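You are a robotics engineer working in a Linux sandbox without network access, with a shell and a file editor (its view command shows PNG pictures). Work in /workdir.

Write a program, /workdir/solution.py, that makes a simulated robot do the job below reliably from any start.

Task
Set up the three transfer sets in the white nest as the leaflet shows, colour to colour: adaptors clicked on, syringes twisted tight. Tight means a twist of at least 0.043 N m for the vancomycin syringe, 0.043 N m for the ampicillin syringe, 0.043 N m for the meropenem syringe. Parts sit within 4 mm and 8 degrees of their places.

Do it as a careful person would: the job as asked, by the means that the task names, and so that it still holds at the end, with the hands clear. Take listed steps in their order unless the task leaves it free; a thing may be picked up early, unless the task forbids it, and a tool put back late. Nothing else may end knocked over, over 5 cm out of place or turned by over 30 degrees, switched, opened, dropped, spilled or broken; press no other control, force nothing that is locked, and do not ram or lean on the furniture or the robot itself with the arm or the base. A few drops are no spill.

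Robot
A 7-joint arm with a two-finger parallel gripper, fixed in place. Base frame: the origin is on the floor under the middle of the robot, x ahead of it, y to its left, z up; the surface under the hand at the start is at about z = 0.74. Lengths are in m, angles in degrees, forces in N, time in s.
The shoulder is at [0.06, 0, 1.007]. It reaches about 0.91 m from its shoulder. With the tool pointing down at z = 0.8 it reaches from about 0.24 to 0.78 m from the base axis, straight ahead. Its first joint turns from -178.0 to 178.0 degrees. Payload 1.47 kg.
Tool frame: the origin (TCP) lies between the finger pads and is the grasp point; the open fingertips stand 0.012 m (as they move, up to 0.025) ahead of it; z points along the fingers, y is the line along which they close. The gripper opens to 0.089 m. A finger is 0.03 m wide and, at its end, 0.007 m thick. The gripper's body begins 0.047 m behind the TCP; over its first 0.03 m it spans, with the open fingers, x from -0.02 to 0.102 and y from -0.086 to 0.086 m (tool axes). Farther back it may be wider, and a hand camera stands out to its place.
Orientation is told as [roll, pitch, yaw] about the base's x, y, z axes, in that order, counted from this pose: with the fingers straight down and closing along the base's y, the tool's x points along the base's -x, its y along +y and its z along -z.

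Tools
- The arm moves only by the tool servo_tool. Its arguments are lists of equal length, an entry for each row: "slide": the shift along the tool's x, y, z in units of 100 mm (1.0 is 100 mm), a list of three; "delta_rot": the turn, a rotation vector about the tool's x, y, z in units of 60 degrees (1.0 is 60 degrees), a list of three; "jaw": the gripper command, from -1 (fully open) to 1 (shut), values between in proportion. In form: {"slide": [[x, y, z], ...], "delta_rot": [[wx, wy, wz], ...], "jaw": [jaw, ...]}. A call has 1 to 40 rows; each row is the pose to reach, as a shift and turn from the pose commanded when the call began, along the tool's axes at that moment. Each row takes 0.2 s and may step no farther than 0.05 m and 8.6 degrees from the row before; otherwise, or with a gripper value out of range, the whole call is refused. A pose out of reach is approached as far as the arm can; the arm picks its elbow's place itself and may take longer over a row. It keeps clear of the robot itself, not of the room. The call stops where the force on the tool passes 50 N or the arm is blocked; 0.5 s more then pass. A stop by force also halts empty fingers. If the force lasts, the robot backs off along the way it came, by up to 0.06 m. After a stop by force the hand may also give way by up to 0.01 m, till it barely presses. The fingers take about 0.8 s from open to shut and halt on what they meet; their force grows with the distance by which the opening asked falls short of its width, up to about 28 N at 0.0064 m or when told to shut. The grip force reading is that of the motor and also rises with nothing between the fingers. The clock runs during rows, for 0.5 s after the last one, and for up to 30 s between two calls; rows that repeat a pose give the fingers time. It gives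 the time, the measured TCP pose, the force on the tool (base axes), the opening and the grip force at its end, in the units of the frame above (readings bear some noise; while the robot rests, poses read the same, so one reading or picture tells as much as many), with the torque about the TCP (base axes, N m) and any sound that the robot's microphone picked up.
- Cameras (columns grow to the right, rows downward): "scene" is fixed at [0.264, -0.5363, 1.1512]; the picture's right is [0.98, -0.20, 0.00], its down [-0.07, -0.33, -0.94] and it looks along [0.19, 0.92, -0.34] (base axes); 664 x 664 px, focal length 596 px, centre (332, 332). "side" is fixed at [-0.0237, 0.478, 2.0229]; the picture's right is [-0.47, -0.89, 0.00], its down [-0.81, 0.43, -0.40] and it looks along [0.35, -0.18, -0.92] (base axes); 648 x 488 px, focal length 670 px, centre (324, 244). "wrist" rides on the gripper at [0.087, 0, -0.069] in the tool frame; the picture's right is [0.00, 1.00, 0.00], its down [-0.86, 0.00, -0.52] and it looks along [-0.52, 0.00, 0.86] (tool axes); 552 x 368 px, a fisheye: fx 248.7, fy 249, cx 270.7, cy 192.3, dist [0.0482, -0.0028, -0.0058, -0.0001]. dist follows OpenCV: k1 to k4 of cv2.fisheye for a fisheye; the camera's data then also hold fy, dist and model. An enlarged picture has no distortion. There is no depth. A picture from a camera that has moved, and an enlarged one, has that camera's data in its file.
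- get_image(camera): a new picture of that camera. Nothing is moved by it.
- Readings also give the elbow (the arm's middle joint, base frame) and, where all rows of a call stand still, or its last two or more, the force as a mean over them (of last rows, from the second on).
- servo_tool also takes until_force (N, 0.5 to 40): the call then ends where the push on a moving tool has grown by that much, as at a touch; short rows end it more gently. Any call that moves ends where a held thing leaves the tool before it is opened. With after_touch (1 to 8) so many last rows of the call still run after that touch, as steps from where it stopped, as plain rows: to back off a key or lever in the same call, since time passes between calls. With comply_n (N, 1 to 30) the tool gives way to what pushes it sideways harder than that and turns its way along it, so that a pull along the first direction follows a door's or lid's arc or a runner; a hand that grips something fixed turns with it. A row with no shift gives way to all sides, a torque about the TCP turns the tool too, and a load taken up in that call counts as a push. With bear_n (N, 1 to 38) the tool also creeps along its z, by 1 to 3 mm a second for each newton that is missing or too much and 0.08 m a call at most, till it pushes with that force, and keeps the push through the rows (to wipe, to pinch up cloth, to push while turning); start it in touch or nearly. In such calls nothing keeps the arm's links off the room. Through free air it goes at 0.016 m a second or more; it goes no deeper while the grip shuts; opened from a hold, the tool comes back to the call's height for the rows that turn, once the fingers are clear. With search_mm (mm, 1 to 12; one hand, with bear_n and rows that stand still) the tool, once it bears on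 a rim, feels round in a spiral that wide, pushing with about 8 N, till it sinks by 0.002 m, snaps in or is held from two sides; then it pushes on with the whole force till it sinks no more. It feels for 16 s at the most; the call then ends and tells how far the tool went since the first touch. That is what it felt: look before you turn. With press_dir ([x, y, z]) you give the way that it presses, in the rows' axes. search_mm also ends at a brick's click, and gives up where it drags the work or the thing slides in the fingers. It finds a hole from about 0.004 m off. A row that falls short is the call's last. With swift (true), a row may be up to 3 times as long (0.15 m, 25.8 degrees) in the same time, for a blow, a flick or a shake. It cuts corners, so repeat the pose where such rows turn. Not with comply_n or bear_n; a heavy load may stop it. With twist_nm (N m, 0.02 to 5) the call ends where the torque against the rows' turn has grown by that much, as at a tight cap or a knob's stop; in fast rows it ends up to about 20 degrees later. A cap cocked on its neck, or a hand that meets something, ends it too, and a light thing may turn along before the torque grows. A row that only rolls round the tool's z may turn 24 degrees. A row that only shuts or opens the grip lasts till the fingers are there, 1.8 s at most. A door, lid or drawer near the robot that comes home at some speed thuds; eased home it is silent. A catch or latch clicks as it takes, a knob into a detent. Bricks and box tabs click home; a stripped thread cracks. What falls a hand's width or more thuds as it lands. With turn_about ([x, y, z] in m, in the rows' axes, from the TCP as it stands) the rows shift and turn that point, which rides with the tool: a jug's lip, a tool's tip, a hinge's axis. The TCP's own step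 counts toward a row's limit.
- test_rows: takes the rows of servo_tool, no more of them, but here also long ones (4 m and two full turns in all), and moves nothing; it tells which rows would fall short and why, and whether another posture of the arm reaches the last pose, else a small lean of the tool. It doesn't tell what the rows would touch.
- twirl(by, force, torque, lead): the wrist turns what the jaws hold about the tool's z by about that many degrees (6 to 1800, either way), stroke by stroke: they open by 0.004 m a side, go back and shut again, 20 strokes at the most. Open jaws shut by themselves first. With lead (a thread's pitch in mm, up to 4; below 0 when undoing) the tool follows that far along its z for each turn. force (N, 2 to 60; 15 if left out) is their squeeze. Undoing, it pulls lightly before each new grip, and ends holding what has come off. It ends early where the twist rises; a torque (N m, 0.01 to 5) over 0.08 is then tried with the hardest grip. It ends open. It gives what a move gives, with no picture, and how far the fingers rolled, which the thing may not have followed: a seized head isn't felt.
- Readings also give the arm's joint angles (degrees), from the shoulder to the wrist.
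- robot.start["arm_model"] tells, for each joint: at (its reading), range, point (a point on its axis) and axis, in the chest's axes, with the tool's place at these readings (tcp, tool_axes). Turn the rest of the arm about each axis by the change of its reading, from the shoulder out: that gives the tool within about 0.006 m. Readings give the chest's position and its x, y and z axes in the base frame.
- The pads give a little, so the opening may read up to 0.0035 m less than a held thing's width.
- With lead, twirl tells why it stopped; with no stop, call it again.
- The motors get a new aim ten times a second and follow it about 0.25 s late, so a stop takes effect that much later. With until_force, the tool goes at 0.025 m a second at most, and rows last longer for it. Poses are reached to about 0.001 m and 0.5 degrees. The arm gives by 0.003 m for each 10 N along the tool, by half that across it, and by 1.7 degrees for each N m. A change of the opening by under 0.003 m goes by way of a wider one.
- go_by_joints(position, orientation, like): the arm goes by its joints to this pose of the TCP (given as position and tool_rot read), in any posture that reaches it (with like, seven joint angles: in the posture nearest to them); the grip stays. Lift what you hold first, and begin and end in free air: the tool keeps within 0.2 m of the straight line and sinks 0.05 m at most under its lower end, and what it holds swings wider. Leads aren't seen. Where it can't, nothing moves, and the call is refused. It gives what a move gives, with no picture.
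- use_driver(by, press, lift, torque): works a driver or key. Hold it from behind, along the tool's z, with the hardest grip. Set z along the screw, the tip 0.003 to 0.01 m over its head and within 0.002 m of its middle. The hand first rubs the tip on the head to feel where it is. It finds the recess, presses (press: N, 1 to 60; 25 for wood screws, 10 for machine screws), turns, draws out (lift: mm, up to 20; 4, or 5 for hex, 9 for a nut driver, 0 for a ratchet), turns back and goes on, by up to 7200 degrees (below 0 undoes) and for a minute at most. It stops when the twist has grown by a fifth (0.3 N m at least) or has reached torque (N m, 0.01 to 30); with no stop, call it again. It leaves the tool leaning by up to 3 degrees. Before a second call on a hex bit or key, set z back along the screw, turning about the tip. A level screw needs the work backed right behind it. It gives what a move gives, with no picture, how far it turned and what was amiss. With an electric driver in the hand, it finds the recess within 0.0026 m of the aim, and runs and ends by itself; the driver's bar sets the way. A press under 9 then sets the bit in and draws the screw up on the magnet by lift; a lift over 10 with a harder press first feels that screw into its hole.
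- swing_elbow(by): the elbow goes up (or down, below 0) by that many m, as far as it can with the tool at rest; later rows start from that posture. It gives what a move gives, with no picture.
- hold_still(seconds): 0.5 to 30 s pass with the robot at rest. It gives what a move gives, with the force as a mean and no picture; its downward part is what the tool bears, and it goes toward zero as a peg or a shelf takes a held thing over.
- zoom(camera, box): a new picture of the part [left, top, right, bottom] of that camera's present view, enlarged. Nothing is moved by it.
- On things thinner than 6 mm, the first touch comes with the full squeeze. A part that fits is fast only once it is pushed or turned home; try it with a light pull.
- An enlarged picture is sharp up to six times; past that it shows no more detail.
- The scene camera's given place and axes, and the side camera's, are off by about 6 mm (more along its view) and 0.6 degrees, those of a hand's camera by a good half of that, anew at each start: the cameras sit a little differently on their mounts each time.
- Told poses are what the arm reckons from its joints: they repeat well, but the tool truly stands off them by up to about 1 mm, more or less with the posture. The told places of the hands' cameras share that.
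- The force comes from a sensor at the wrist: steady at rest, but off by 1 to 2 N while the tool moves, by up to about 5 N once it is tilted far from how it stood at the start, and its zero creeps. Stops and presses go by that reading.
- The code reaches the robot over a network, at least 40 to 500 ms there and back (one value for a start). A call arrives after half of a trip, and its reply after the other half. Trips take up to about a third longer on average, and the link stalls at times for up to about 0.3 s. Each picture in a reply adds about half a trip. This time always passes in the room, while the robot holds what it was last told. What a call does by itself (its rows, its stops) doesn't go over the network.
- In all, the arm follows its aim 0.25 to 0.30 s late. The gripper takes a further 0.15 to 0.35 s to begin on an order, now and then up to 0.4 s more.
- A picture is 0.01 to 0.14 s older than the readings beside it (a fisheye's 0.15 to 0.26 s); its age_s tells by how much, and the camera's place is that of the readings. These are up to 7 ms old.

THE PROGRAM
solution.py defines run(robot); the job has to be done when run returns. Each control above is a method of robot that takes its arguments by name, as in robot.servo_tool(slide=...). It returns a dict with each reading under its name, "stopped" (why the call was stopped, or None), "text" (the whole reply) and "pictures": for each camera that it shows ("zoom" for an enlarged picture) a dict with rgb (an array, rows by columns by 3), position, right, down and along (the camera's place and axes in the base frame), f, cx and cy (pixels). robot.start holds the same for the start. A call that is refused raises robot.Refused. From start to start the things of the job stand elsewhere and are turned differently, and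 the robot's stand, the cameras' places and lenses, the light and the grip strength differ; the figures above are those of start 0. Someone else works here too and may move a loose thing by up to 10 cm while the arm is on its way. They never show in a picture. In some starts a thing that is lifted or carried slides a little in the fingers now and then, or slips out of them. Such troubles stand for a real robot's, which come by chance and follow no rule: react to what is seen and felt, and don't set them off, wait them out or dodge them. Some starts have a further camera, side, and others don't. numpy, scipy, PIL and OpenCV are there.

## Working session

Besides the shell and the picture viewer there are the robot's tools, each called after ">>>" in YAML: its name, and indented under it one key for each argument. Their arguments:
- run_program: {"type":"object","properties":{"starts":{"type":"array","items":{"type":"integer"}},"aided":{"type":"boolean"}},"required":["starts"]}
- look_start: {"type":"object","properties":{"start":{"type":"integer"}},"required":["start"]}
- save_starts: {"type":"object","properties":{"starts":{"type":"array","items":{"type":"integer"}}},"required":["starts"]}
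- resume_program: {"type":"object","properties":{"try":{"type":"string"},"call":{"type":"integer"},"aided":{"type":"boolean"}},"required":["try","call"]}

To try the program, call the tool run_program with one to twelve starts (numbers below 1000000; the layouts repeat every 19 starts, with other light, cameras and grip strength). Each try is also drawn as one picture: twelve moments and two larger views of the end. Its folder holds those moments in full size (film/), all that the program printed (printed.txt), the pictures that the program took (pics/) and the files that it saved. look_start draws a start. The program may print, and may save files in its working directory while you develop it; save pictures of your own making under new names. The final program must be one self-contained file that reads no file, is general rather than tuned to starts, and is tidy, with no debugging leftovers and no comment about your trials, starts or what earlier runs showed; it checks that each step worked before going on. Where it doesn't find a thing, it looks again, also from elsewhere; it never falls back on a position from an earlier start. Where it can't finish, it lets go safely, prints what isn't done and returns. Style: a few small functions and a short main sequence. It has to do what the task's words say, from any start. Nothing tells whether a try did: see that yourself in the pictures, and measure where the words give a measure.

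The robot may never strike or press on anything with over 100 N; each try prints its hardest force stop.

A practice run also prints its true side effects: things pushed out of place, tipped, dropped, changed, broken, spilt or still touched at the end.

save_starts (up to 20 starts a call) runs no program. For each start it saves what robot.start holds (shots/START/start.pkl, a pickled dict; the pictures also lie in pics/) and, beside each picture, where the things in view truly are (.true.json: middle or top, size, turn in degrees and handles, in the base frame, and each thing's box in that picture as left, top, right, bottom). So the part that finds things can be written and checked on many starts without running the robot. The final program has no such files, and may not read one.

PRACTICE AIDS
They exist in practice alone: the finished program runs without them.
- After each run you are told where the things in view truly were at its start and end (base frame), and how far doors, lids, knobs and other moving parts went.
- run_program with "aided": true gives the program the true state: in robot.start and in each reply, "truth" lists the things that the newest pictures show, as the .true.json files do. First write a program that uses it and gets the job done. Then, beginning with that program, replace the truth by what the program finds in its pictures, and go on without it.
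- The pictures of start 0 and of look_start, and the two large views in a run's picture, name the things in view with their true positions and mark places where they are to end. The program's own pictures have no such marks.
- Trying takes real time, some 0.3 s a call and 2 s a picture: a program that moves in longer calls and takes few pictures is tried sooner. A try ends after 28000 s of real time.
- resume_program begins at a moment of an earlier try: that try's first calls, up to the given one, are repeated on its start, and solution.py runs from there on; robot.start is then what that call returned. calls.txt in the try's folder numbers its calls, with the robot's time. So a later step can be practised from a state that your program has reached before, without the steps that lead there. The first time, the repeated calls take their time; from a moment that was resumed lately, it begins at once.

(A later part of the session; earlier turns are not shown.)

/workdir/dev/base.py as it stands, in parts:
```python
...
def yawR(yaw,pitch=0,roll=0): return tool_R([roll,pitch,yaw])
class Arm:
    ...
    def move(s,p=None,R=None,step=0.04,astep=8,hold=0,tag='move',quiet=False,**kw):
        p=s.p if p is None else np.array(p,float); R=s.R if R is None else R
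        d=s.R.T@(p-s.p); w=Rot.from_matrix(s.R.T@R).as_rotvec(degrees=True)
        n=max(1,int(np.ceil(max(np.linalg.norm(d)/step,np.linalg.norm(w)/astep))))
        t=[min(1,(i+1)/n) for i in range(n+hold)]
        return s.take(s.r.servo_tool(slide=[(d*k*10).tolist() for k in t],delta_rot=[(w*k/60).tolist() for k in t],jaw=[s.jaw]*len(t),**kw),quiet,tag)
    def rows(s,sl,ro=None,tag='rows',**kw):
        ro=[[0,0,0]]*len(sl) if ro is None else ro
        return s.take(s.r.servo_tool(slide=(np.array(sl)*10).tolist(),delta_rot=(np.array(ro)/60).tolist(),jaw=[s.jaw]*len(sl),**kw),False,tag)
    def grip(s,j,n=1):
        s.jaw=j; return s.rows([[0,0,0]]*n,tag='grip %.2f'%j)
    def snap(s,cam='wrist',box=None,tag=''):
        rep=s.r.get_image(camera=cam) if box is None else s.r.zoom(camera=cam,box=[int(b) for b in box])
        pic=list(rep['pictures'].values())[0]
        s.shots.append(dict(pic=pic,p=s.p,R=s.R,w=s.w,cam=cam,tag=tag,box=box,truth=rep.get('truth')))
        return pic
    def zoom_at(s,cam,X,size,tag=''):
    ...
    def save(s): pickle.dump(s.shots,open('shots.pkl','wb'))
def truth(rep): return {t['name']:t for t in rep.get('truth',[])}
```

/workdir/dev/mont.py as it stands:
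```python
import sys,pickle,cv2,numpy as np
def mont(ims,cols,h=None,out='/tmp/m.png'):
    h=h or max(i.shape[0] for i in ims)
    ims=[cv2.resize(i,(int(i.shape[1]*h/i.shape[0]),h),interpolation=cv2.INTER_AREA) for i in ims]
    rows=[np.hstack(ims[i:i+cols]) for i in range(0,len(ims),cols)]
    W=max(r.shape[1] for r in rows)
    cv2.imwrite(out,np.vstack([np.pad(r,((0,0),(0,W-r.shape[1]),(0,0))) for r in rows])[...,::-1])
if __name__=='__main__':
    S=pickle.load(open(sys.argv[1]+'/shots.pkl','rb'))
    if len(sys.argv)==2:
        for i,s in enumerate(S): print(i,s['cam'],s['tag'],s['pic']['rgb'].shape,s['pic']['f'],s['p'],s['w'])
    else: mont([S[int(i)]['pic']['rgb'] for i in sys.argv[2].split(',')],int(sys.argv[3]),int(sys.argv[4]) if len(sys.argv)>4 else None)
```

View /tmp/m1.png

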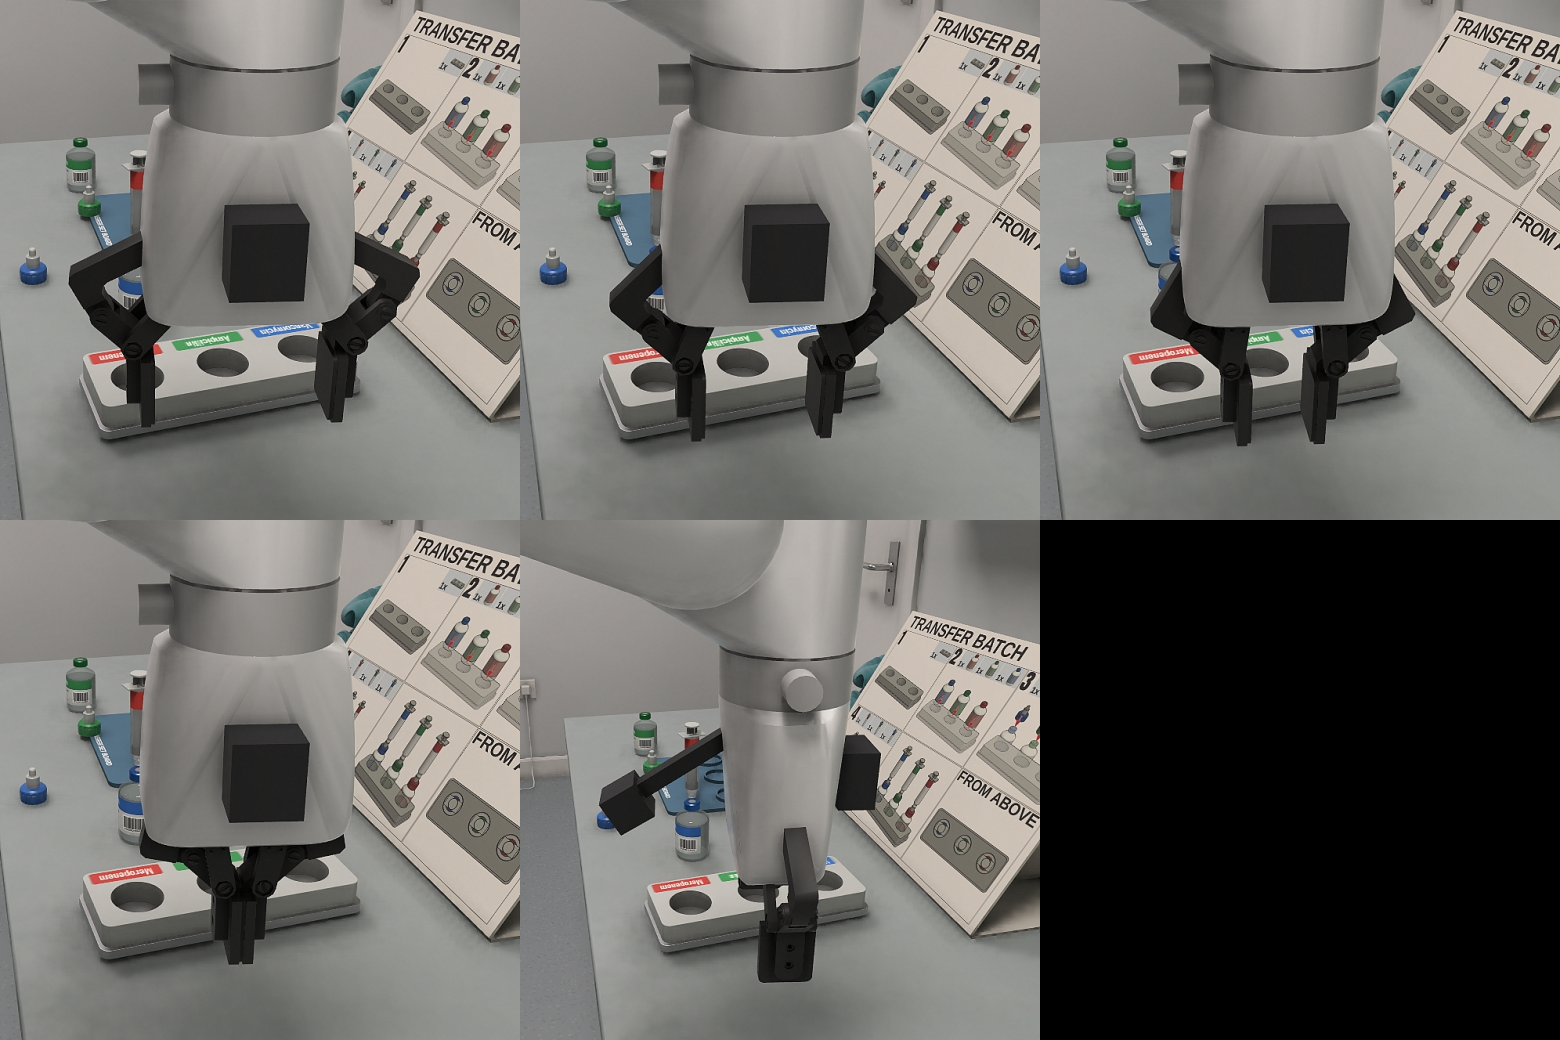

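View /tmp/m.png

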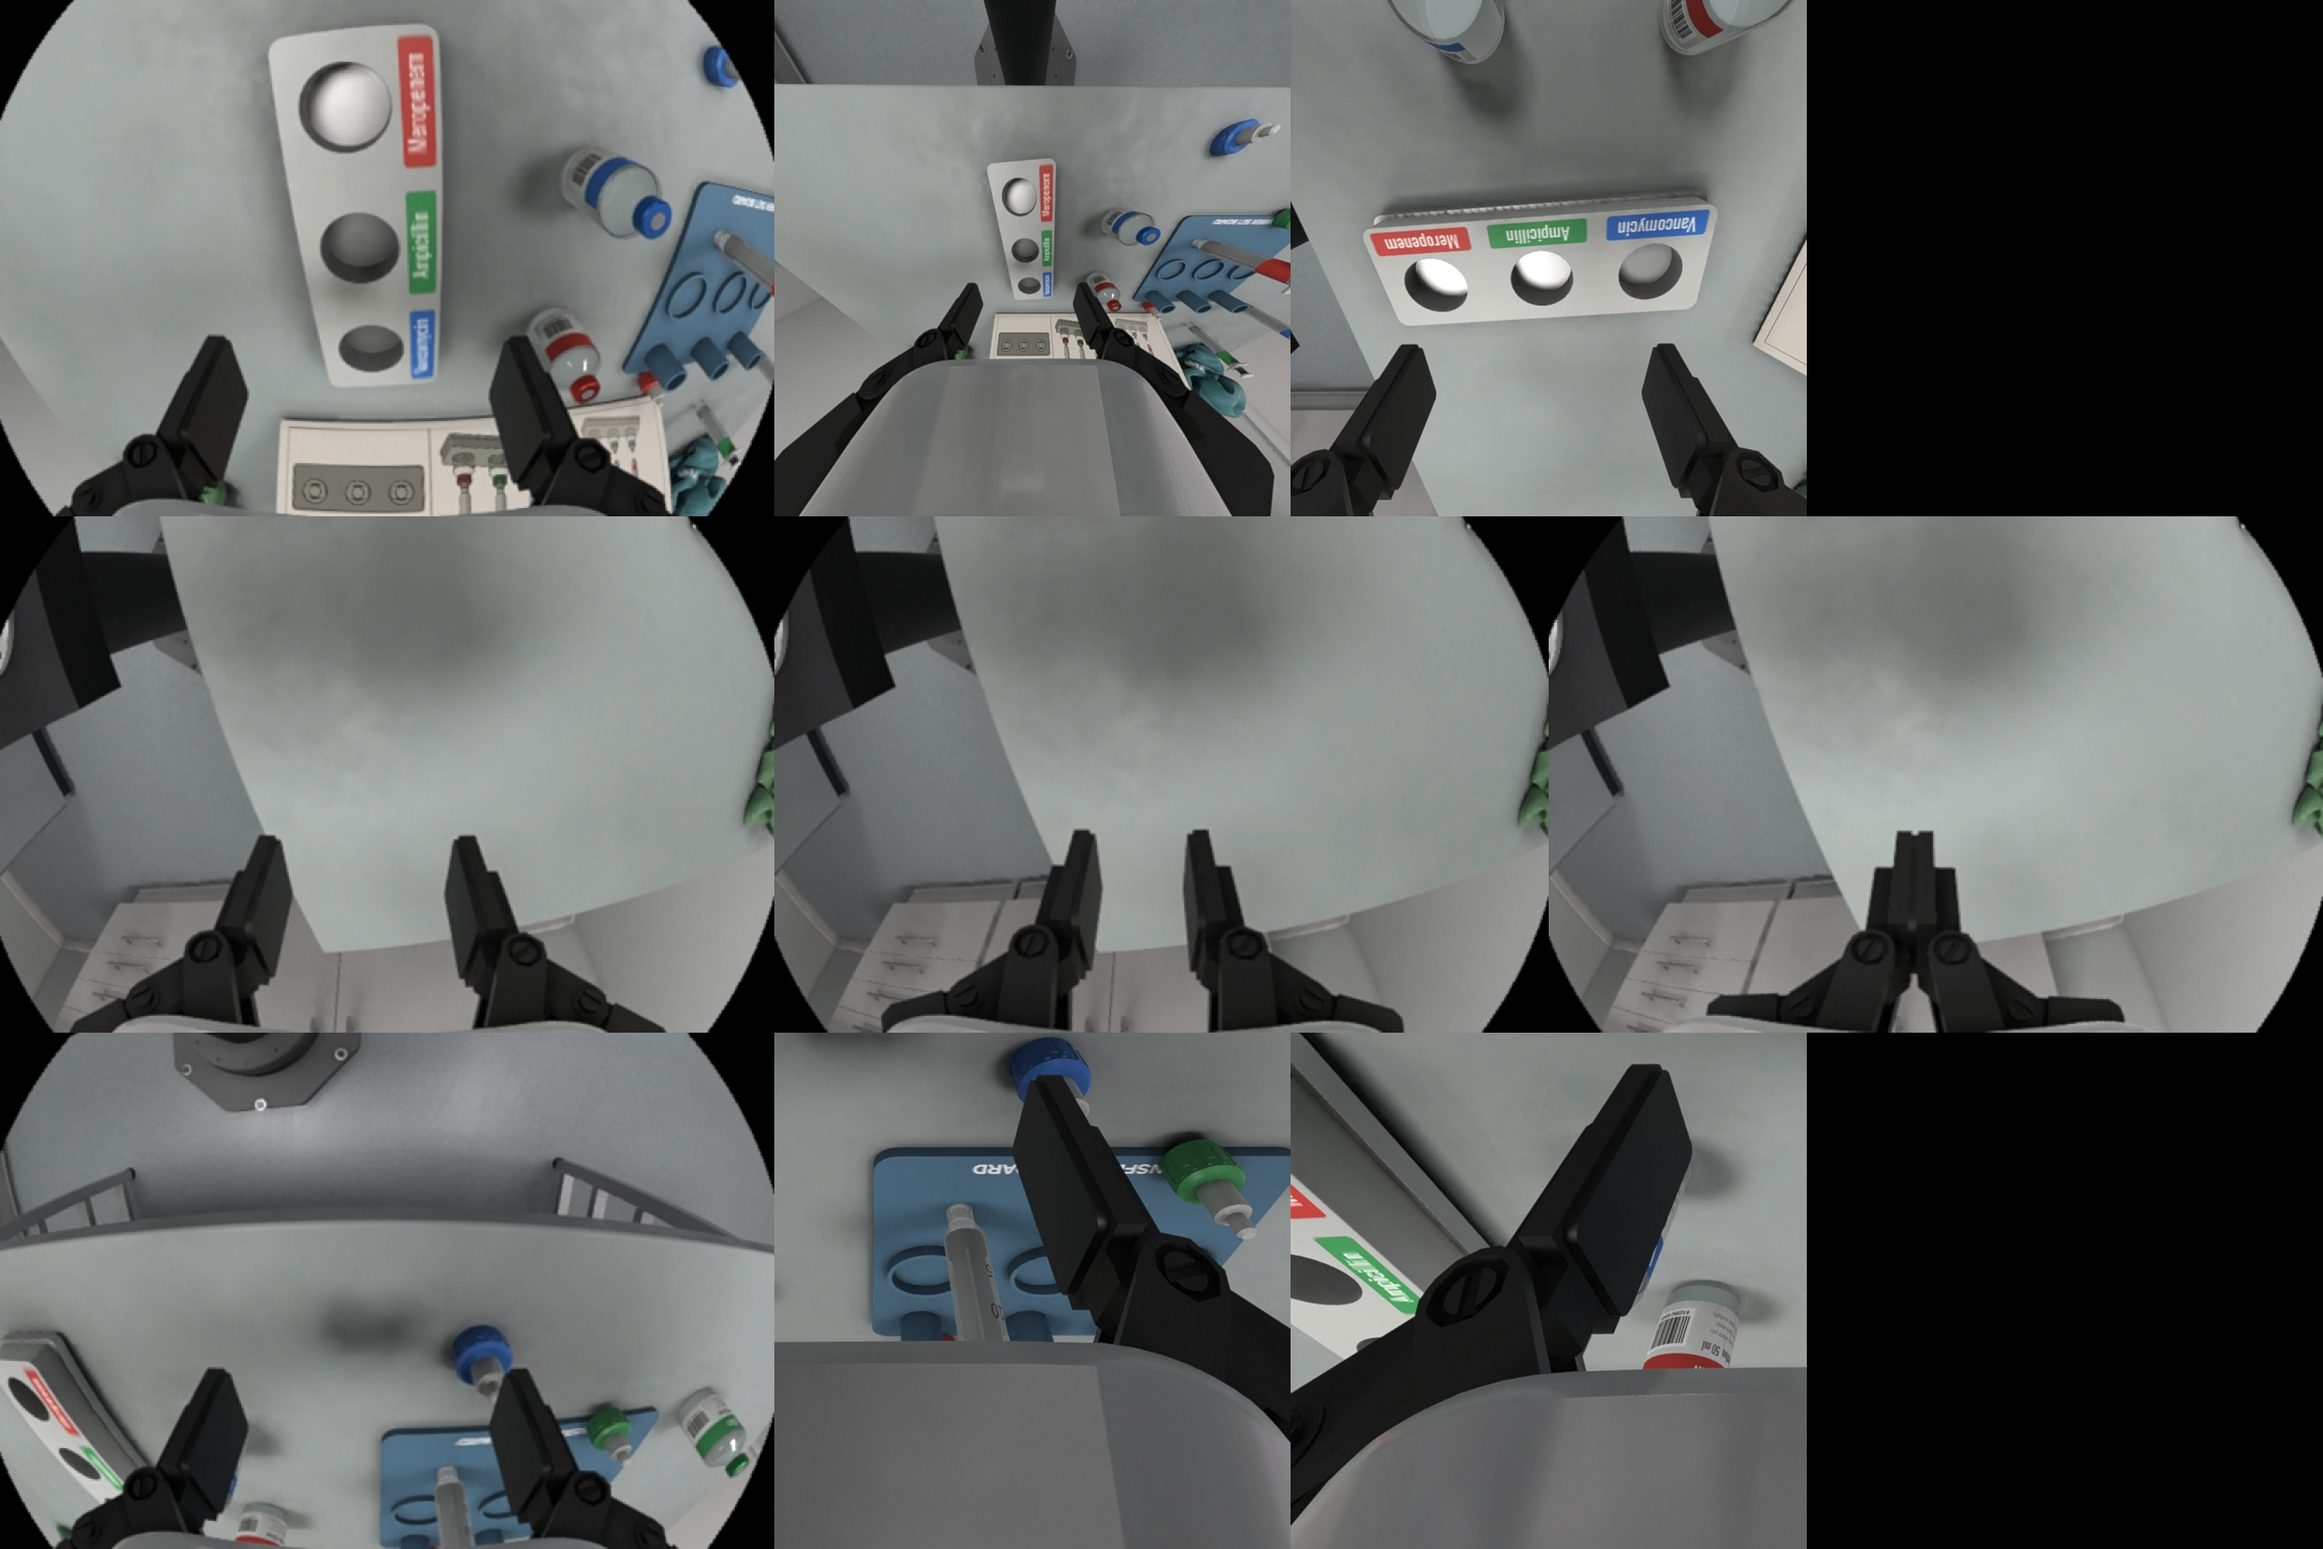

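```bash
cd /workdir/dev; cat > rect.py <<'EOF'
import pickle,cv2,numpy as np
from mont import mont
def proj(c,X):
    v=(X-c['position'])@np.array([c['right'],c['down'],c['along']]).T
    if c.get('model')=='fisheye':
        rr=np.hypot(v[...,0],v[...,1]); th=np.arctan2(rr,v[...,2]); k=c['dist']; r=th*(1+k[0]*th**2+k[1]*th**4+k[2]*th**6+k[3]*th**8)
        return np.array([c['cx'],c['cy']])+v[...,:2]*(r/rr)[...,None]*[c['f'],c['fy']]
    return np.array([c['cx'],c['cy']])+c['f']*v[...,:2]/v[...,2:]
def plane(c,O,U,V,ur,vr,s=8,g=5):
    u=np.arange(ur[0]*s,ur[1]*s)/s; v=np.arange(vr[1]*s,vr[0]*s,-1)/s
    X=np.array(O)+(u[None,:,None]*np.array(U)+v[:,None,None]*np.array(V))/1000
    p=proj(c,X).astype(np.float32)-0.5
    im=cv2.remap(c['rgb'],p[...,0],p[...,1],cv2.INTER_CUBIC); o=im.copy()
    for a in range(ur[0],ur[1]):
        if a%g==0: cv2.line(o,((a-ur[0])*s,0),((a-ur[0])*s,9999),(255,255,0),1)
        if a%(2*g)==0: cv2.putText(im,str(a),((a-ur[0])*s+2,12),0,0.4,(255,255,0)); cv2.putText(o,str(a),((a-ur[0])*s+2,12),0,0.4,(255,255,0))
    for a in range(vr[0],vr[1]):
        if a%g==0: cv2.line(o,(0,(vr[1]-a)*s),(9999,(vr[1]-a)*s),(255,255,0),1)
        if a%(2*g)==0: cv2.putText(im,str(a),(2,(vr[1]-a)*s-2),0,0.4,(255,255,0)); cv2.putText(o,str(a),(2,(vr[1]-a)*s-2),0,0.4,(255,255,0))
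    return cv2.addWeighted(im,0.75,o,0.25,0)
def side(c,O,ur,vr,**k):
    d=np.array(O)-c['position']; U=np.cross(d,[0,0,1.]); U/=np.linalg.norm(U)
    print('elev',np.degrees(np.arctan2(-d[2],np.hypot(*d[:2]))))
    return plane(c,O,U,[0,0,1],ur,vr,**k)
if __name__=='__main__':
    S=pickle.load(open('../runs/004_start0/shots.pkl','rb'))
    for i in (1,17,18): print({k:v for k,v in S[i]['pic'].items() if k!='rgb'},S[i]['box'])
    print({k:v for k,v in S[16]['pic'].items() if k!='rgb'})
    mont([side(S[13]['pic'],[0.429,0.159,0.74],(-30,45),(-25,100),s=7),side(S[14]['pic'],[0.333,0.262,0.74],(-25,35),(-25,100),s=7),side(S[15]['pic'],[0.464,0.314,0.746],(-25,35),(-15,125),s=6)],3)
EOF
python3 rect.py
```

```text
{'position': array([0.3812, 0.021 , 0.939 ]), 'right': array([ 1.9e-03,  1.0e+00, -5.0e-04]), 'down': array([ 0.8573, -0.0013,  0.5149]), 'along': array([ 0.5149, -0.0014, -0.8573]), 'f': 128.7, 'cx': 275.8, 'cy': 275.8, 'age_s': 0.223} [np.float64(26.720829820128415), np.float64(12.569186813167477), np.float64(517.6013459594619), np.float64(339.8228642393898)]
{'position': array([0.2476, 0.261 , 0.8794]), 'right': array([-4.0e-04,  1.0e+00, -1.9e-03]), 'down': array([0.8592, 0.0014, 0.5116]), 'along': array([ 0.5116, -0.0014, -0.8592]), 'f': 870.9, 'cx': 270.8, 'cy': 207.7, 'age_s': 0.212} [np.float64(197.38354986846377), np.float64(160.65695887662605), np.float64(347.97671034376503), np.float64(261.05239919349356)]
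{'position': array([0.2476, 0.261 , 0.8794]), 'right': array([-5.0e-04,  1.0e+00, -1.9e-03]), 'down': array([0.8592, 0.0014, 0.5117]), 'along': array([ 0.5117, -0.0013, -0.8592]), 'f': 449.5, 'cx': 104.3, 'cy': -45.1, 'age_s': 0.209} [np.float64(222.4997180201251), np.float64(291.80421668914585), np.float64(444.27507051587054), 368]
{'position': array([0.2477, 0.2611, 0.8794]), 'right': array([-3.0e-04,  1.0e+00, -2.1e-03]), 'down': array([0.8593, 0.0014, 0.5115]), 'along': array([ 0.5115, -0.0016, -0.8593]), 'f': 248.7, 'cx': 270.7, 'cy': 192.3, 'fy': 249.0, 'dist': array([ 0.0482, -0.0028, -0.0058, -0.0001]), 'model': 'fisheye', 'age_s': 0.206}
elev 29.91693886382053
elev 27.16604251075911
elev 24.885574295224373
```

View /tmp/m.png

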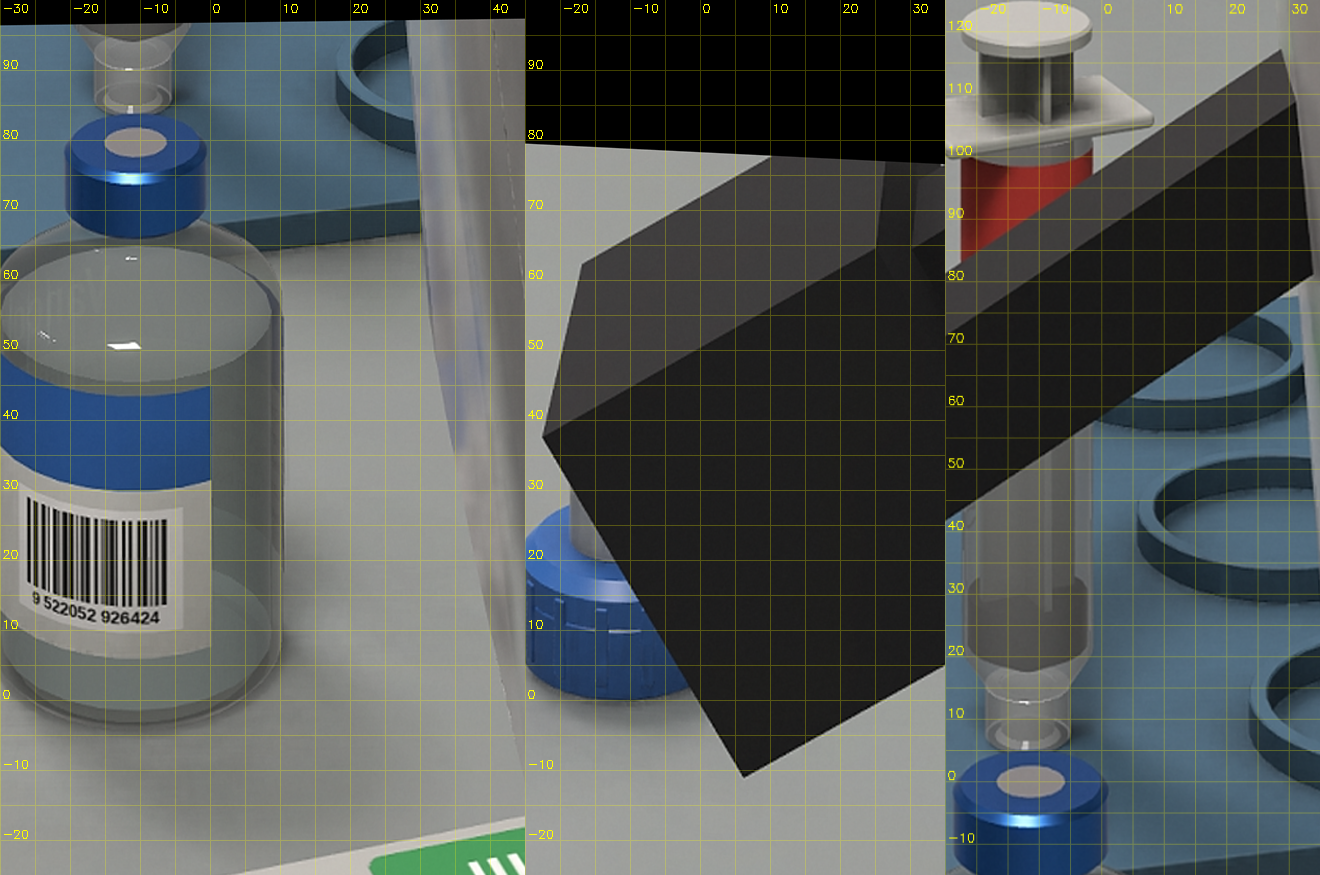

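```bash
cd /workdir/dev; cat > /tmp/r.py <<'EOF'
import sys; sys.path.insert(0,'/workdir/dev')
from rect import *
S=pickle.load(open('/workdir/runs/004_start0/shots.pkl','rb'))
y=np.radians(-176); U=[np.cos(y),np.sin(y),0]; V=[-np.sin(y),np.cos(y),0]
mont([plane(S[i]['pic'],[0.468,0.022,0.771],U,V,(-125,125),(-50,50),s=5) for i in (0,3)],1,out='/tmp/m1.png')
ims=[]
for i in (4,10):
    s=S[i]; ims.append(plane(s['pic'],s['p'],s['R'][:,1]*np.sign(s['R'][0,1]),-s['R'][:,2],(-100,100),(-40,160),s=3,g=10))
s=S[12]; ims.append(plane(s['pic'],s['p'],s['R'][:,0],-s['R'][:,2],(-80,130),(-40,160),s=3,g=10))
mont(ims,3)
EOF
python3 /tmp/r.py
```

```text
(no output)
```

View /tmp/m1.png

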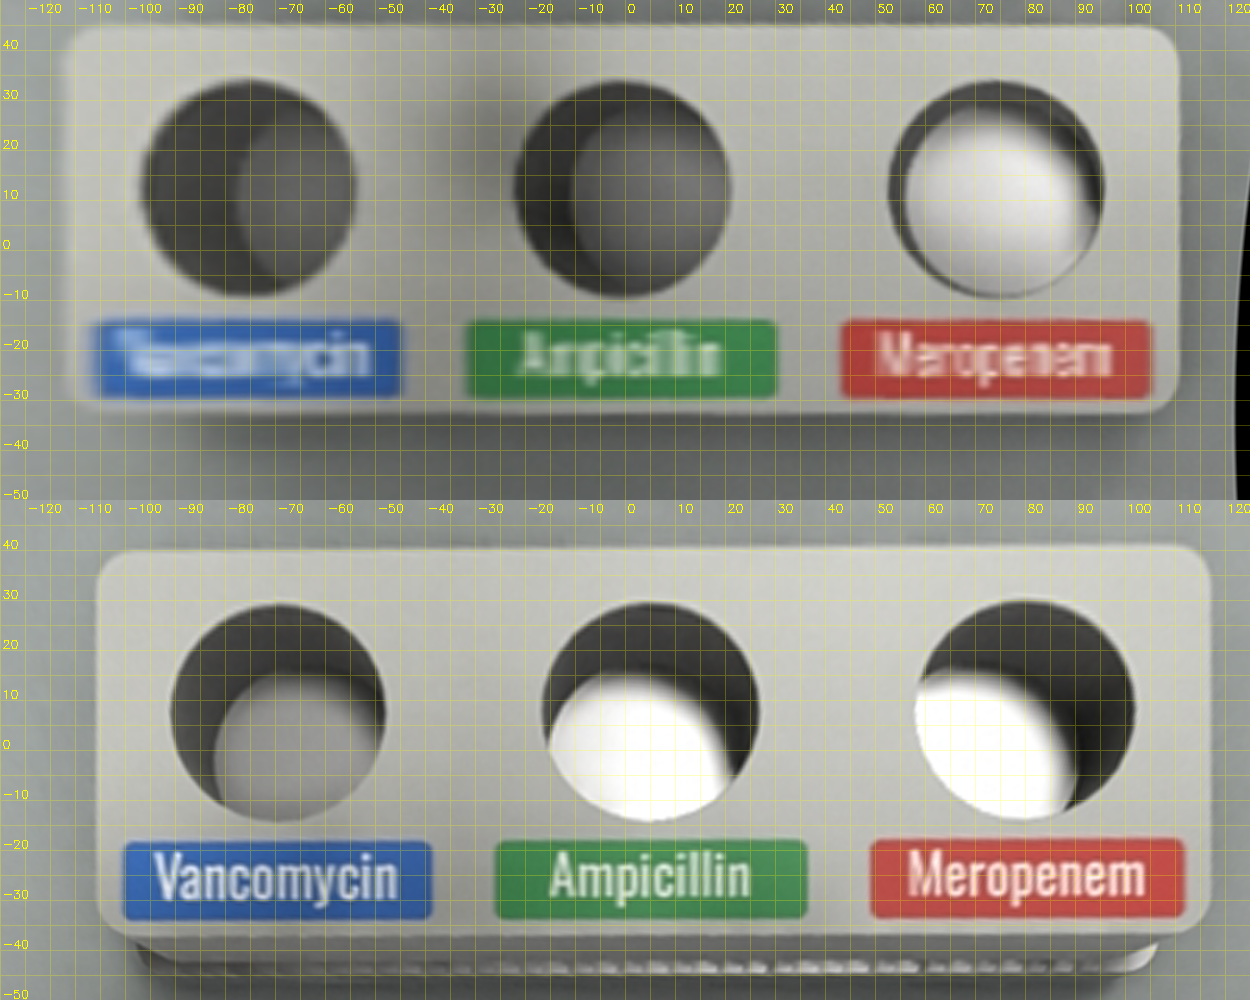

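View /tmp/m.png

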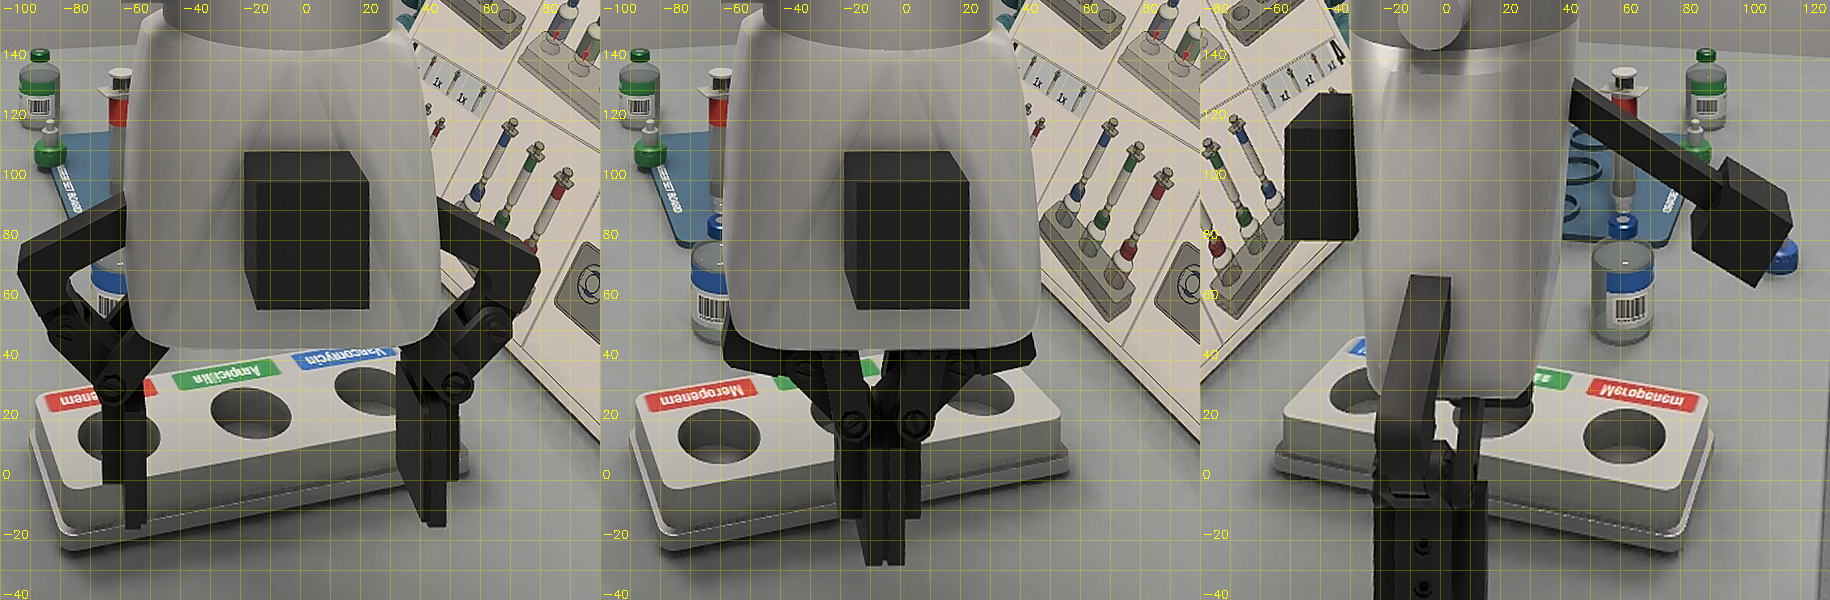

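```bash
cd /workdir/dev; cat > e2.py <<'EOF'
def jaw_for(w): return 1-2*w/0.0887
def where(a,name):
    a.snap(tag='look'); return np.array(truth({'truth':a.shots[-1]['truth']})[name]['centre'])
def tell(a,*keys):
    a.snap('scene',tag='tell')
    for t in a.shots[-1]['truth']:
        if any(k in t['name'] for k in keys): print('   TRUE',t['name'],t['centre'],t['yaw'],t['tilt'],t['foot_top_z'])
def pick(a,name,dz,yaw,opening,hover=0.93):
    c=where(a,name)
    a.move([a.p[0],a.p[1],max(hover,a.p[2])],quiet=True); a.jaw=jaw_for(opening)
    a.move([c[0],c[1],hover],yawR(yaw),hold=1,quiet=True)
    c=where(a,name); a.move([c[0],c[1],hover],yawR(yaw),hold=1,quiet=True)
    a.move([c[0],c[1],c[2]+dz+0.04],yawR(yaw),hold=1,quiet=True)
    c=where(a,name); a.move([c[0],c[1],c[2]+dz+0.04],yawR(yaw),hold=1,quiet=True)
    a.zoom_at('wrist',c,0.08,'pre')
    a.move([c[0],c[1],c[2]+dz],yawR(yaw),step=0.02,hold=1)
    a.grip(1)
    a.move([a.p[0],a.p[1],hover+0.03],hold=1)
    a.zoom_at('wrist',a.p-[0,0,dz],0.09,'held')
def show(a,dz,size):
    c=a.r.start['pictures']['scene']
    a.move([0.42,-0.15,1.0],yawR(-10),quiet=True)
    a.move([0.40,-0.15,1.151+dz],yawR(-100),hold=1,quiet=True)
    a.move([0.40,-0.15,1.151+dz-0.02],yawR(-10),hold=1)
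    a.zoom_at('scene',a.p-[0,0,dz],size,'show')
    a.move([0.42,-0.10,1.0],yawR(0),quiet=True)
def run(robot):
    a=Arm(robot)
    y=np.radians(-176); hole=np.array([0.468,0.022])+np.array([[np.cos(y),-np.sin(y)],[np.sin(y),np.cos(y)]])@[-0.075,0.006]
    try:
        pick(a,'open vancomycin vial',0.02,0,0.062)
        a.move([*hole,0.93],yawR(0),hold=1,quiet=True)
        a.move([*hole,0.832],yawR(0),hold=1); a.move([*hole,0.832],yawR(0),hold=1)
        a.zoom_at('wrist',[*hole,0.771],0.08,'over hole')
        a.move([*hole,0.795],step=0.004,until_force=4)
        a.rows([[0,0,0]]*3,bear_n=8,search_mm=4)
        tell(a,'vancomycin vial','nest')
        a.grip(jaw_for(0.06)); a.move(a.p+[0,0,0.06],hold=1)
        a.zoom_at('wrist',[*hole,0.80],0.08,'seated')
        tell(a,'vancomycin vial','nest')
        pick(a,'blue vial adaptor',0.0095,0,0.045)
        a.move([*hole,0.93],yawR(0),hold=1,quiet=True)
        a.move([*hole,0.852],yawR(0),hold=1); a.move([*hole,0.852],yawR(0),hold=1)
        a.zoom_at('wrist',[*hole,0.82],0.06,'over cap'); a.zoom_at('scene',[*hole,0.82],0.1,'over cap')
        a.move([*hole,0.83],step=0.003,until_force=3)
        for i in range(12):
            r=a.rows([[0,0,0.001]]*2,tag='push')
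            if abs(r['force'][2])>40 or r['stopped']: break
        tell(a,'vancomycin vial','nest','blue')
        a.grip(jaw_for(0.045)); a.move(a.p+[0,0,0.04],hold=1)
        a.zoom_at('wrist',[*hole,0.82],0.06,'clicked'); a.zoom_at('scene',[*hole,0.82],0.1,'clicked')
        tell(a,'vancomycin vial','nest','blue')
    finally: a.save()
EOF
cat base.py e2.py > ../solution.py
```

```text
(no output)
```

>>> run_program:
  starts: [0]
  aided: true

```text
start 0: the program ran to its end; ended at 59 s after 61 calls; force stops 0; side effects: none; picture: runs/005_start0/film.png
truly, at the start (base frame, m): vial nest middle [0.468, 0.022, 0.755], turned -176.0 degrees; open vancomycin vial middle [0.429, 0.159, 0.776], turned -133.0 degrees; open ampicillin vial middle [0.428, 0.531, 0.776], turned -113.0 degrees; open meropenem vial middle [0.551, 0.163, 0.776], turned -167.0 degrees; blue vial adaptor middle [0.333, 0.262, 0.758], turned -158.0 degrees; vancomycin syringe middle [0.625, 0.53, 0.797], turned 11.0 degrees; green vial adaptor middle [0.422, 0.423, 0.764], turned 21.0 degrees; ampicillin syringe middle [0.717, 0.473, 0.797], turned -167.0 degrees; red vial adaptor middle [0.634, 0.315, 0.761], turned 115.0 degrees; meropenem syringe middle [0.464, 0.314, 0.803], turned -169.0 degrees
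truly, at the end (base frame, m): vial nest middle [0.468, 0.022, 0.755], turned -176.0 degrees; open vancomycin vial middle [0.544, 0.022, 0.787], turned -133.0 degrees; open ampicillin vial middle [0.428, 0.531, 0.776], turned -113.0 degrees; open meropenem vial middle [0.551, 0.163, 0.776], turned -167.0 degrees; blue vial adaptor middle [0.544, 0.022, 0.834], turned -158.0 degrees; vancomycin syringe middle [0.625, 0.53, 0.797], turned 11.0 degrees; green vial adaptor middle [0.422, 0.423, 0.764], turned 21.0 degrees; ampicillin syringe middle [0.717, 0.473, 0.797], turned -167.0 degrees; red vial adaptor middle [0.634, 0.315, 0.761], turned 115.0 degrees; meropenem syringe middle [0.464, 0.314, 0.803], turned -169.0 degrees; transfer batch leaflet middle [0.762, 0.141, 0.873], turned -90.0 degrees; transfer set board middle [0.52, 0.375, 0.763], turned -90.0 degrees
 0.8478] [0.4, -0.1, 0.0] F [-2.7, -1.2, 6.6] M [0.0, 0.01, 0.02] w 0.0287 27.8 stop: None [] ["joints allow a turn about the tool's z of: [350.0, -40.0]"]
push | 48.0 [0.5441, 0.0214, 0.8473] [0.4, -0.2, 0.0] F [-2.1, -1.4, 8.2] M [-0.02, 0.02, 0.01] w 0.0287 28.0 stop: None [] ["joints allow a turn about the tool's z of: [350.0, -40.0]"]
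push | 49.0 [0.5444, 0.0213, 0.8473] [0.3, -0.1, 0.0] F [-3.9, -1.5, 8.9] M [-0.01, -0.01, 0.02] w 0.0287 28.7 stop: None [] ["joints allow a turn about the tool's z of: [350.0, -40.0]"]
push | 50.0 [0.5443, 0.0211, 0.8468] [0.4, -0.2, 0.0] F [-3.0, -1.5, 9.5] M [-0.05, -0.02, 0.0] w 0.0287 27.6 stop: None [] ["joints allow a turn about the tool's z of: [350.0, -40.0]"]
push | 51.0 [0.5443, 0.021, 0.8459] [0.3, -0.2, -0.1] F [-3.6, -2.2, 12.1] M [0.01, 0.03, 0.01] w 0.0287 28.0 stop: None [] ["joints allow a turn about the tool's z of: [350.0, -40.0]"]
push | 52.0 [0.5443, 0.0209, 0.8458] [0.3, -0.2, -0.1] F [-3.9, -2.0, 12.7] M [-0.03, 0.03, 0.01] w 0.0287 28.1 stop: None [] ["joints allow a turn about the tool's z of: [350.0, -40.0]"]
push | 53.1 [0.5446, 0.0207, 0.8454] [0.3, -0.2, -0.1] F [-4.3, -2.0, 14.0] M [-0.05, 0.08, 0.02] w 0.0287 28.0 stop: None [] ["joints allow a turn about the tool's z of: [350.0, -40.0]"]
push | 54.1 [0.5447, 0.0207, 0.8453] [0.3, -0.2, 0.0] F [-5.0, -2.1, 15.1] M [-0.05, 0.05, 0.02] w 0.0287 27.7 stop: None [] ["joints allow a turn about the tool's z of: [350.0, -40.0]"]
push | 55.1 [0.5442, 0.0208, 0.8426] [0.4, -0.2, -0.1] F [-3.2, -1.3, 11.7] M [-0.05, 0.02, 0.01] w 0.0287 28.4 stop: None [] ["joints allow a turn about the tool's z of: [350.0, -40.0]", 'heard: snap']
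   TRUE vial nest [0.468, 0.022, 0.755] -176.0 0 [0.74, 0.771]
   TRUE open vancomycin vial [0.544, 0.022, 0.787] -133.0 0 [0.751, 0.824]
   TRUE blue vial adaptor [0.544, 0.022, 0.834] -158.0 1 [0.815, 0.852]
grip -0.01 | 57.3 [0.5437, 0.0208, 0.8426] [0.4, -0.2, 0.0] F [-0.5, 0.2, -0.3] M [-0.03, -0.07, 0.0] w 0.0447 0.0 stop: None [] ['mean force: [-0.35, -0.12, -0.09]', "joints allow a turn about the tool's z of: [350.0, -40.0]"]
move | 58.5 [0.5439, 0.022, 0.8773] [0.4, -0.2, 0.0] F [-0.8, 0.1, -0.1] M [-0.01, -0.11, 0.01] w 0.0447 0.2 stop: None [] ["joints allow a turn about the tool's z of: [350.0, -40.0]"]
   TRUE vial nest [0.468, 0.022, 0.755] -176.0 0 [0.74, 0.771]
   TRUE open vancomycin vial [0.544, 0.022, 0.787] -133.0 0 [0.751, 0.824]
   TRUE blue vial adaptor [0.544, 0.022, 0.834] -158.0 1 [0.815, 0.852]
```

```bash
cd /workdir; sed -i 's/chest axes.)\])/chest axes'"'"') and "joints allow" not in l])/' dev/base.py; grep -c "joints allow" dev/base.py; sed 's/"joints allow[^"]*"//' runs/005_start0/printed.txt | head -32; python3 dev/mont.py runs/005_start0 | grep -v -e look -e tell; tail -22 runs/005_start0/calls.txt | cut -c1-150 | tail -8
```

```text
1
move | 7.8 [0.4286, 0.1585, 0.7964] [0.0, 0.2, 0.3] F [0.1, -0.3, 0.0] M [0.04, 0.02, 0.01] w 0.0621 0.1 stop: None [] []
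grip 1.00 | 9.6 [0.4285, 0.1585, 0.7965] [0.0, 0.2, 0.3] F [0.2, -0.2, 0.1] M [0.03, 0.03, 0.0] w 0.042 28.0 stop: None [] ['mean force: [-0.02, -0.18, 0.03]', ]
move | 11.4 [0.4286, 0.1582, 0.9595] [0.0, 0.2, 0.3] F [0.1, 0.0, -1.2] M [0.0, 0.02, 0.0] w 0.042 27.2 stop: None [] []
move | 14.9 [0.5426, 0.0215, 0.8314] [0.0, -0.1, -0.1] F [0.1, -0.1, -1.4] M [0.02, 0.01, -0.01] w 0.042 27.8 stop: None [] []
move | 15.9 [0.544, 0.0212, 0.8322] [0.0, 0.0, -0.1] F [-0.3, 0.2, -0.8] M [-0.03, -0.05, 0.0] w 0.042 27.5 stop: None [] []
move | 17.3 [0.5439, 0.0211, 0.826] [0.0, 0.0, -0.1] F [-0.8, -0.3, -0.5] M [0.0, 0.01, 0.01] w 0.042 27.8 stop: stopped in row 4: the force on the tool changed by as much as was asked; the commanded pose now lies on the row's line, as far along as the tool got [] [, "stopped in row 4: the force on the tool changed by as much as was asked; the commanded pose now lies on the row's line, as far along as the tool got"]
rows | 20.8 [0.5427, 0.021, 0.8074] [0.0, 0.0, 0.0] F [-0.4, -0.2, 0.4] M [-0.01, -0.02, 0.01] w 0.042 27.6 stop: stopped in row 3: it sank and bears again, or is held from two sides; the commanded pose is now the measured one [] ['mean force: [-1.48, -0.36, 3.09]', , 'the tool went since the first touch: [-0.0011, -0.0003, -0.0184]', 'stopped in row 3: it sank and bears again, or is held from two sides; the commanded pose is now the measured one']
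   TRUE vial nest [0.468, 0.022, 0.755] -176.0 0 [0.74, 0.771]
   TRUE open vancomycin vial [0.543, 0.022, 0.788] -133.0 0 [0.751, 0.824]
grip -0.35 | 22.3 [0.5428, 0.021, 0.8074] [0.0, 0.0, 0.0] F [-0.3, -0.1, -0.3] M [0.01, -0.04, 0.01] w 0.06 0.1 stop: None [] ['mean force: [-0.21, -0.2, -0.15]', ]
move | 23.5 [0.5426, 0.0211, 0.8672] [-0.1, 0.0, 0.0] F [-0.2, 0.2, -0.3] M [-0.02, -0.03, 0.0] w 0.06 0.1 stop: None [] []
   TRUE vial nest [0.468, 0.022, 0.755] -176.0 0 [0.74, 0.771]
   TRUE open vancomycin vial [0.543, 0.022, 0.787] -133.0 0 [0.751, 0.824]
move | 32.6 [0.3334, 0.2622, 0.7672] [-0.1, -0.5, 0.4] F [-0.5, -0.2, -0.3] M [0.02, -0.08, 0.0] w 0.0447 0.0 stop: None [] []
grip 1.00 | 34.6 [0.3333, 0.2623, 0.7676] [-0.1, -0.5, 0.3] F [-0.2, -0.2, -0.3] M [0.02, -0.03, 0.0] w 0.0287 27.9 stop: None [] ['mean force: [-0.54, -0.35, -0.44]', ]
move | 36.4 [0.3342, 0.2619, 0.9599] [-0.1, -0.2, 0.4] F [-0.5, -0.3, -0.3] M [0.04, -0.08, 0.0] w 0.0287 28.1 stop: None [] []
move | 40.3 [0.5422, 0.0221, 0.8517] [-0.1, 0.0, 0.0] F [-0.7, -0.2, -0.2] M [0.03, -0.11, 0.0] w 0.0287 27.6 stop: None [] []
move | 41.4 [0.5436, 0.0211, 0.8521] [0.5, -0.1, 0.0] F [-0.5, 0.1, -0.6] M [-0.01, -0.07, 0.01] w 0.0287 28.1 stop: None [] []
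move | 42.9 [0.544, 0.0213, 0.8488] [0.4, -0.1, 0.0] F [-0.6, 0.0, -1.0] M [-0.01, -0.1, 0.0] w 0.0287 28.5 stop: stopped in row 3: the force on the tool changed by as much as was asked; the commanded pose now lies on the row's line, as far along as the tool got [] [, "stopped in row 3: the force on the tool changed by as much as was asked; the commanded pose now lies on the row's line, as far along as the tool got"]
push | 43.9 [0.5438, 0.0213, 0.848] [0.4, -0.1, 0.0] F [-0.5, -0.3, -0.7] M [0.01, -0.06, -0.01] w 0.0287 28.0 stop: None [] []
push | 44.9 [0.5439, 0.0212, 0.848] [0.4, -0.1, 0.0] F [-1.2, -0.7, 2.3] M [-0.01, -0.08, 0.0] w 0.0287 28.0 stop: None [] []
push | 45.9 [0.5441, 0.0212, 0.848] [0.4, -0.1, 0.0] F [-2.0, -0.4, 4.6] M [-0.07, -0.04, 0.0] w 0.0287 27.7 stop: None [] []
push | 47.0 [0.5442, 0.0211, 0.8478] [0.4, -0.1, 0.0] F [-2.7, -1.2, 6.6] M [0.0, 0.01, 0.02] w 0.0287 27.8 stop: None [] []
push | 48.0 [0.5441, 0.0214, 0.8473] [0.4, -0.2, 0.0] F [-2.1, -1.4, 8.2] M [-0.02, 0.02, 0.01] w 0.0287 28.0 stop: None [] []
push | 49.0 [0.5444, 0.0213, 0.8473] [0.3, -0.1, 0.0] F [-3.9, -1.5, 8.9] M [-0.01, -0.01, 0.02] w 0.0287 28.7 stop: None [] []
push | 50.0 [0.5443, 0.0211, 0.8468] [0.4, -0.2, 0.0] F [-3.0, -1.5, 9.5] M [-0.05, -0.02, 0.0] w 0.0287 27.6 stop: None [] []
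push | 51.0 [0.5443, 0.021, 0.8459] [0.3, -0.2, -0.1] F [-3.6, -2.2, 12.1] M [0.01, 0.03, 0.01] w 0.0287 28.0 stop: None [] []
push | 52.0 [0.5443, 0.0209, 0.8458] [0.3, -0.2, -0.1] F [-3.9, -2.0, 12.7] M [-0.03, 0.03, 0.01] w 0.0287 28.1 stop: None [] []
push | 53.1 [0.5446, 0.0207, 0.8454] [0.3, -0.2, -0.1] F [-4.3, -2.0, 14.0] M [-0.05, 0.08, 0.02] w 0.0287 28.0 stop: None [] []
push | 54.1 [0.5447, 0.0207, 0.8453] [0.3, -0.2, 0.0] F [-5.0, -2.1, 15.1] M [-0.05, 0.05, 0.02] w 0.0287 27.7 stop: None [] []
push | 55.1 [0.5442, 0.0208, 0.8426] [0.4, -0.2, -0.1] F [-3.2, -1.3, 11.7] M [-0.05, 0.02, 0.01] w 0.0287 28.4 stop: None [] [, 'heard: snap']
   TRUE vial nest [0.468, 0.022, 0.755] -176.0 0 [0.74, 0.771]
3 wrist pre (552, 552, 3) 661.3 [0.4288 0.1594 0.8359] 0.0621
4 wrist held (552, 552, 3) 409.9 [0.4286 0.1582 0.9595] 0.042
5 wrist over hole (552, 552, 3) 666.1 [0.544  0.0212 0.8322] 0.042
7 wrist seated (552, 552, 3) 696.8 [0.5426 0.0211 0.8672] 0.06
12 wrist pre (552, 552, 3) 614.7 [0.333  0.2621 0.807 ] 0.0447
13 wrist held (552, 552, 3) 363.1 [0.3342 0.2619 0.9599] 0.0287
14 wrist over cap (552, 552, 3) 749.5 [0.5436 0.0211 0.8521] 0.0287
15 scene over cap (664, 664, 3) 4655.4 [0.5436 0.0211 0.8521] 0.0287
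17 wrist clicked (552, 552, 3) 893.5 [0.5439 0.022  0.8773] 0.0447
18 scene clicked (664, 664, 3) 4655.4 [0.5439 0.022  0.8773] 0.0447
54 54.1 s servo_tool
55 55.1 s servo_tool
56 55.2 s get_image
57 57.3 s servo_tool
58 58.5 s servo_tool
59 58.6 s zoom
60 58.7 s zoom
61 58.9 s get_image
```

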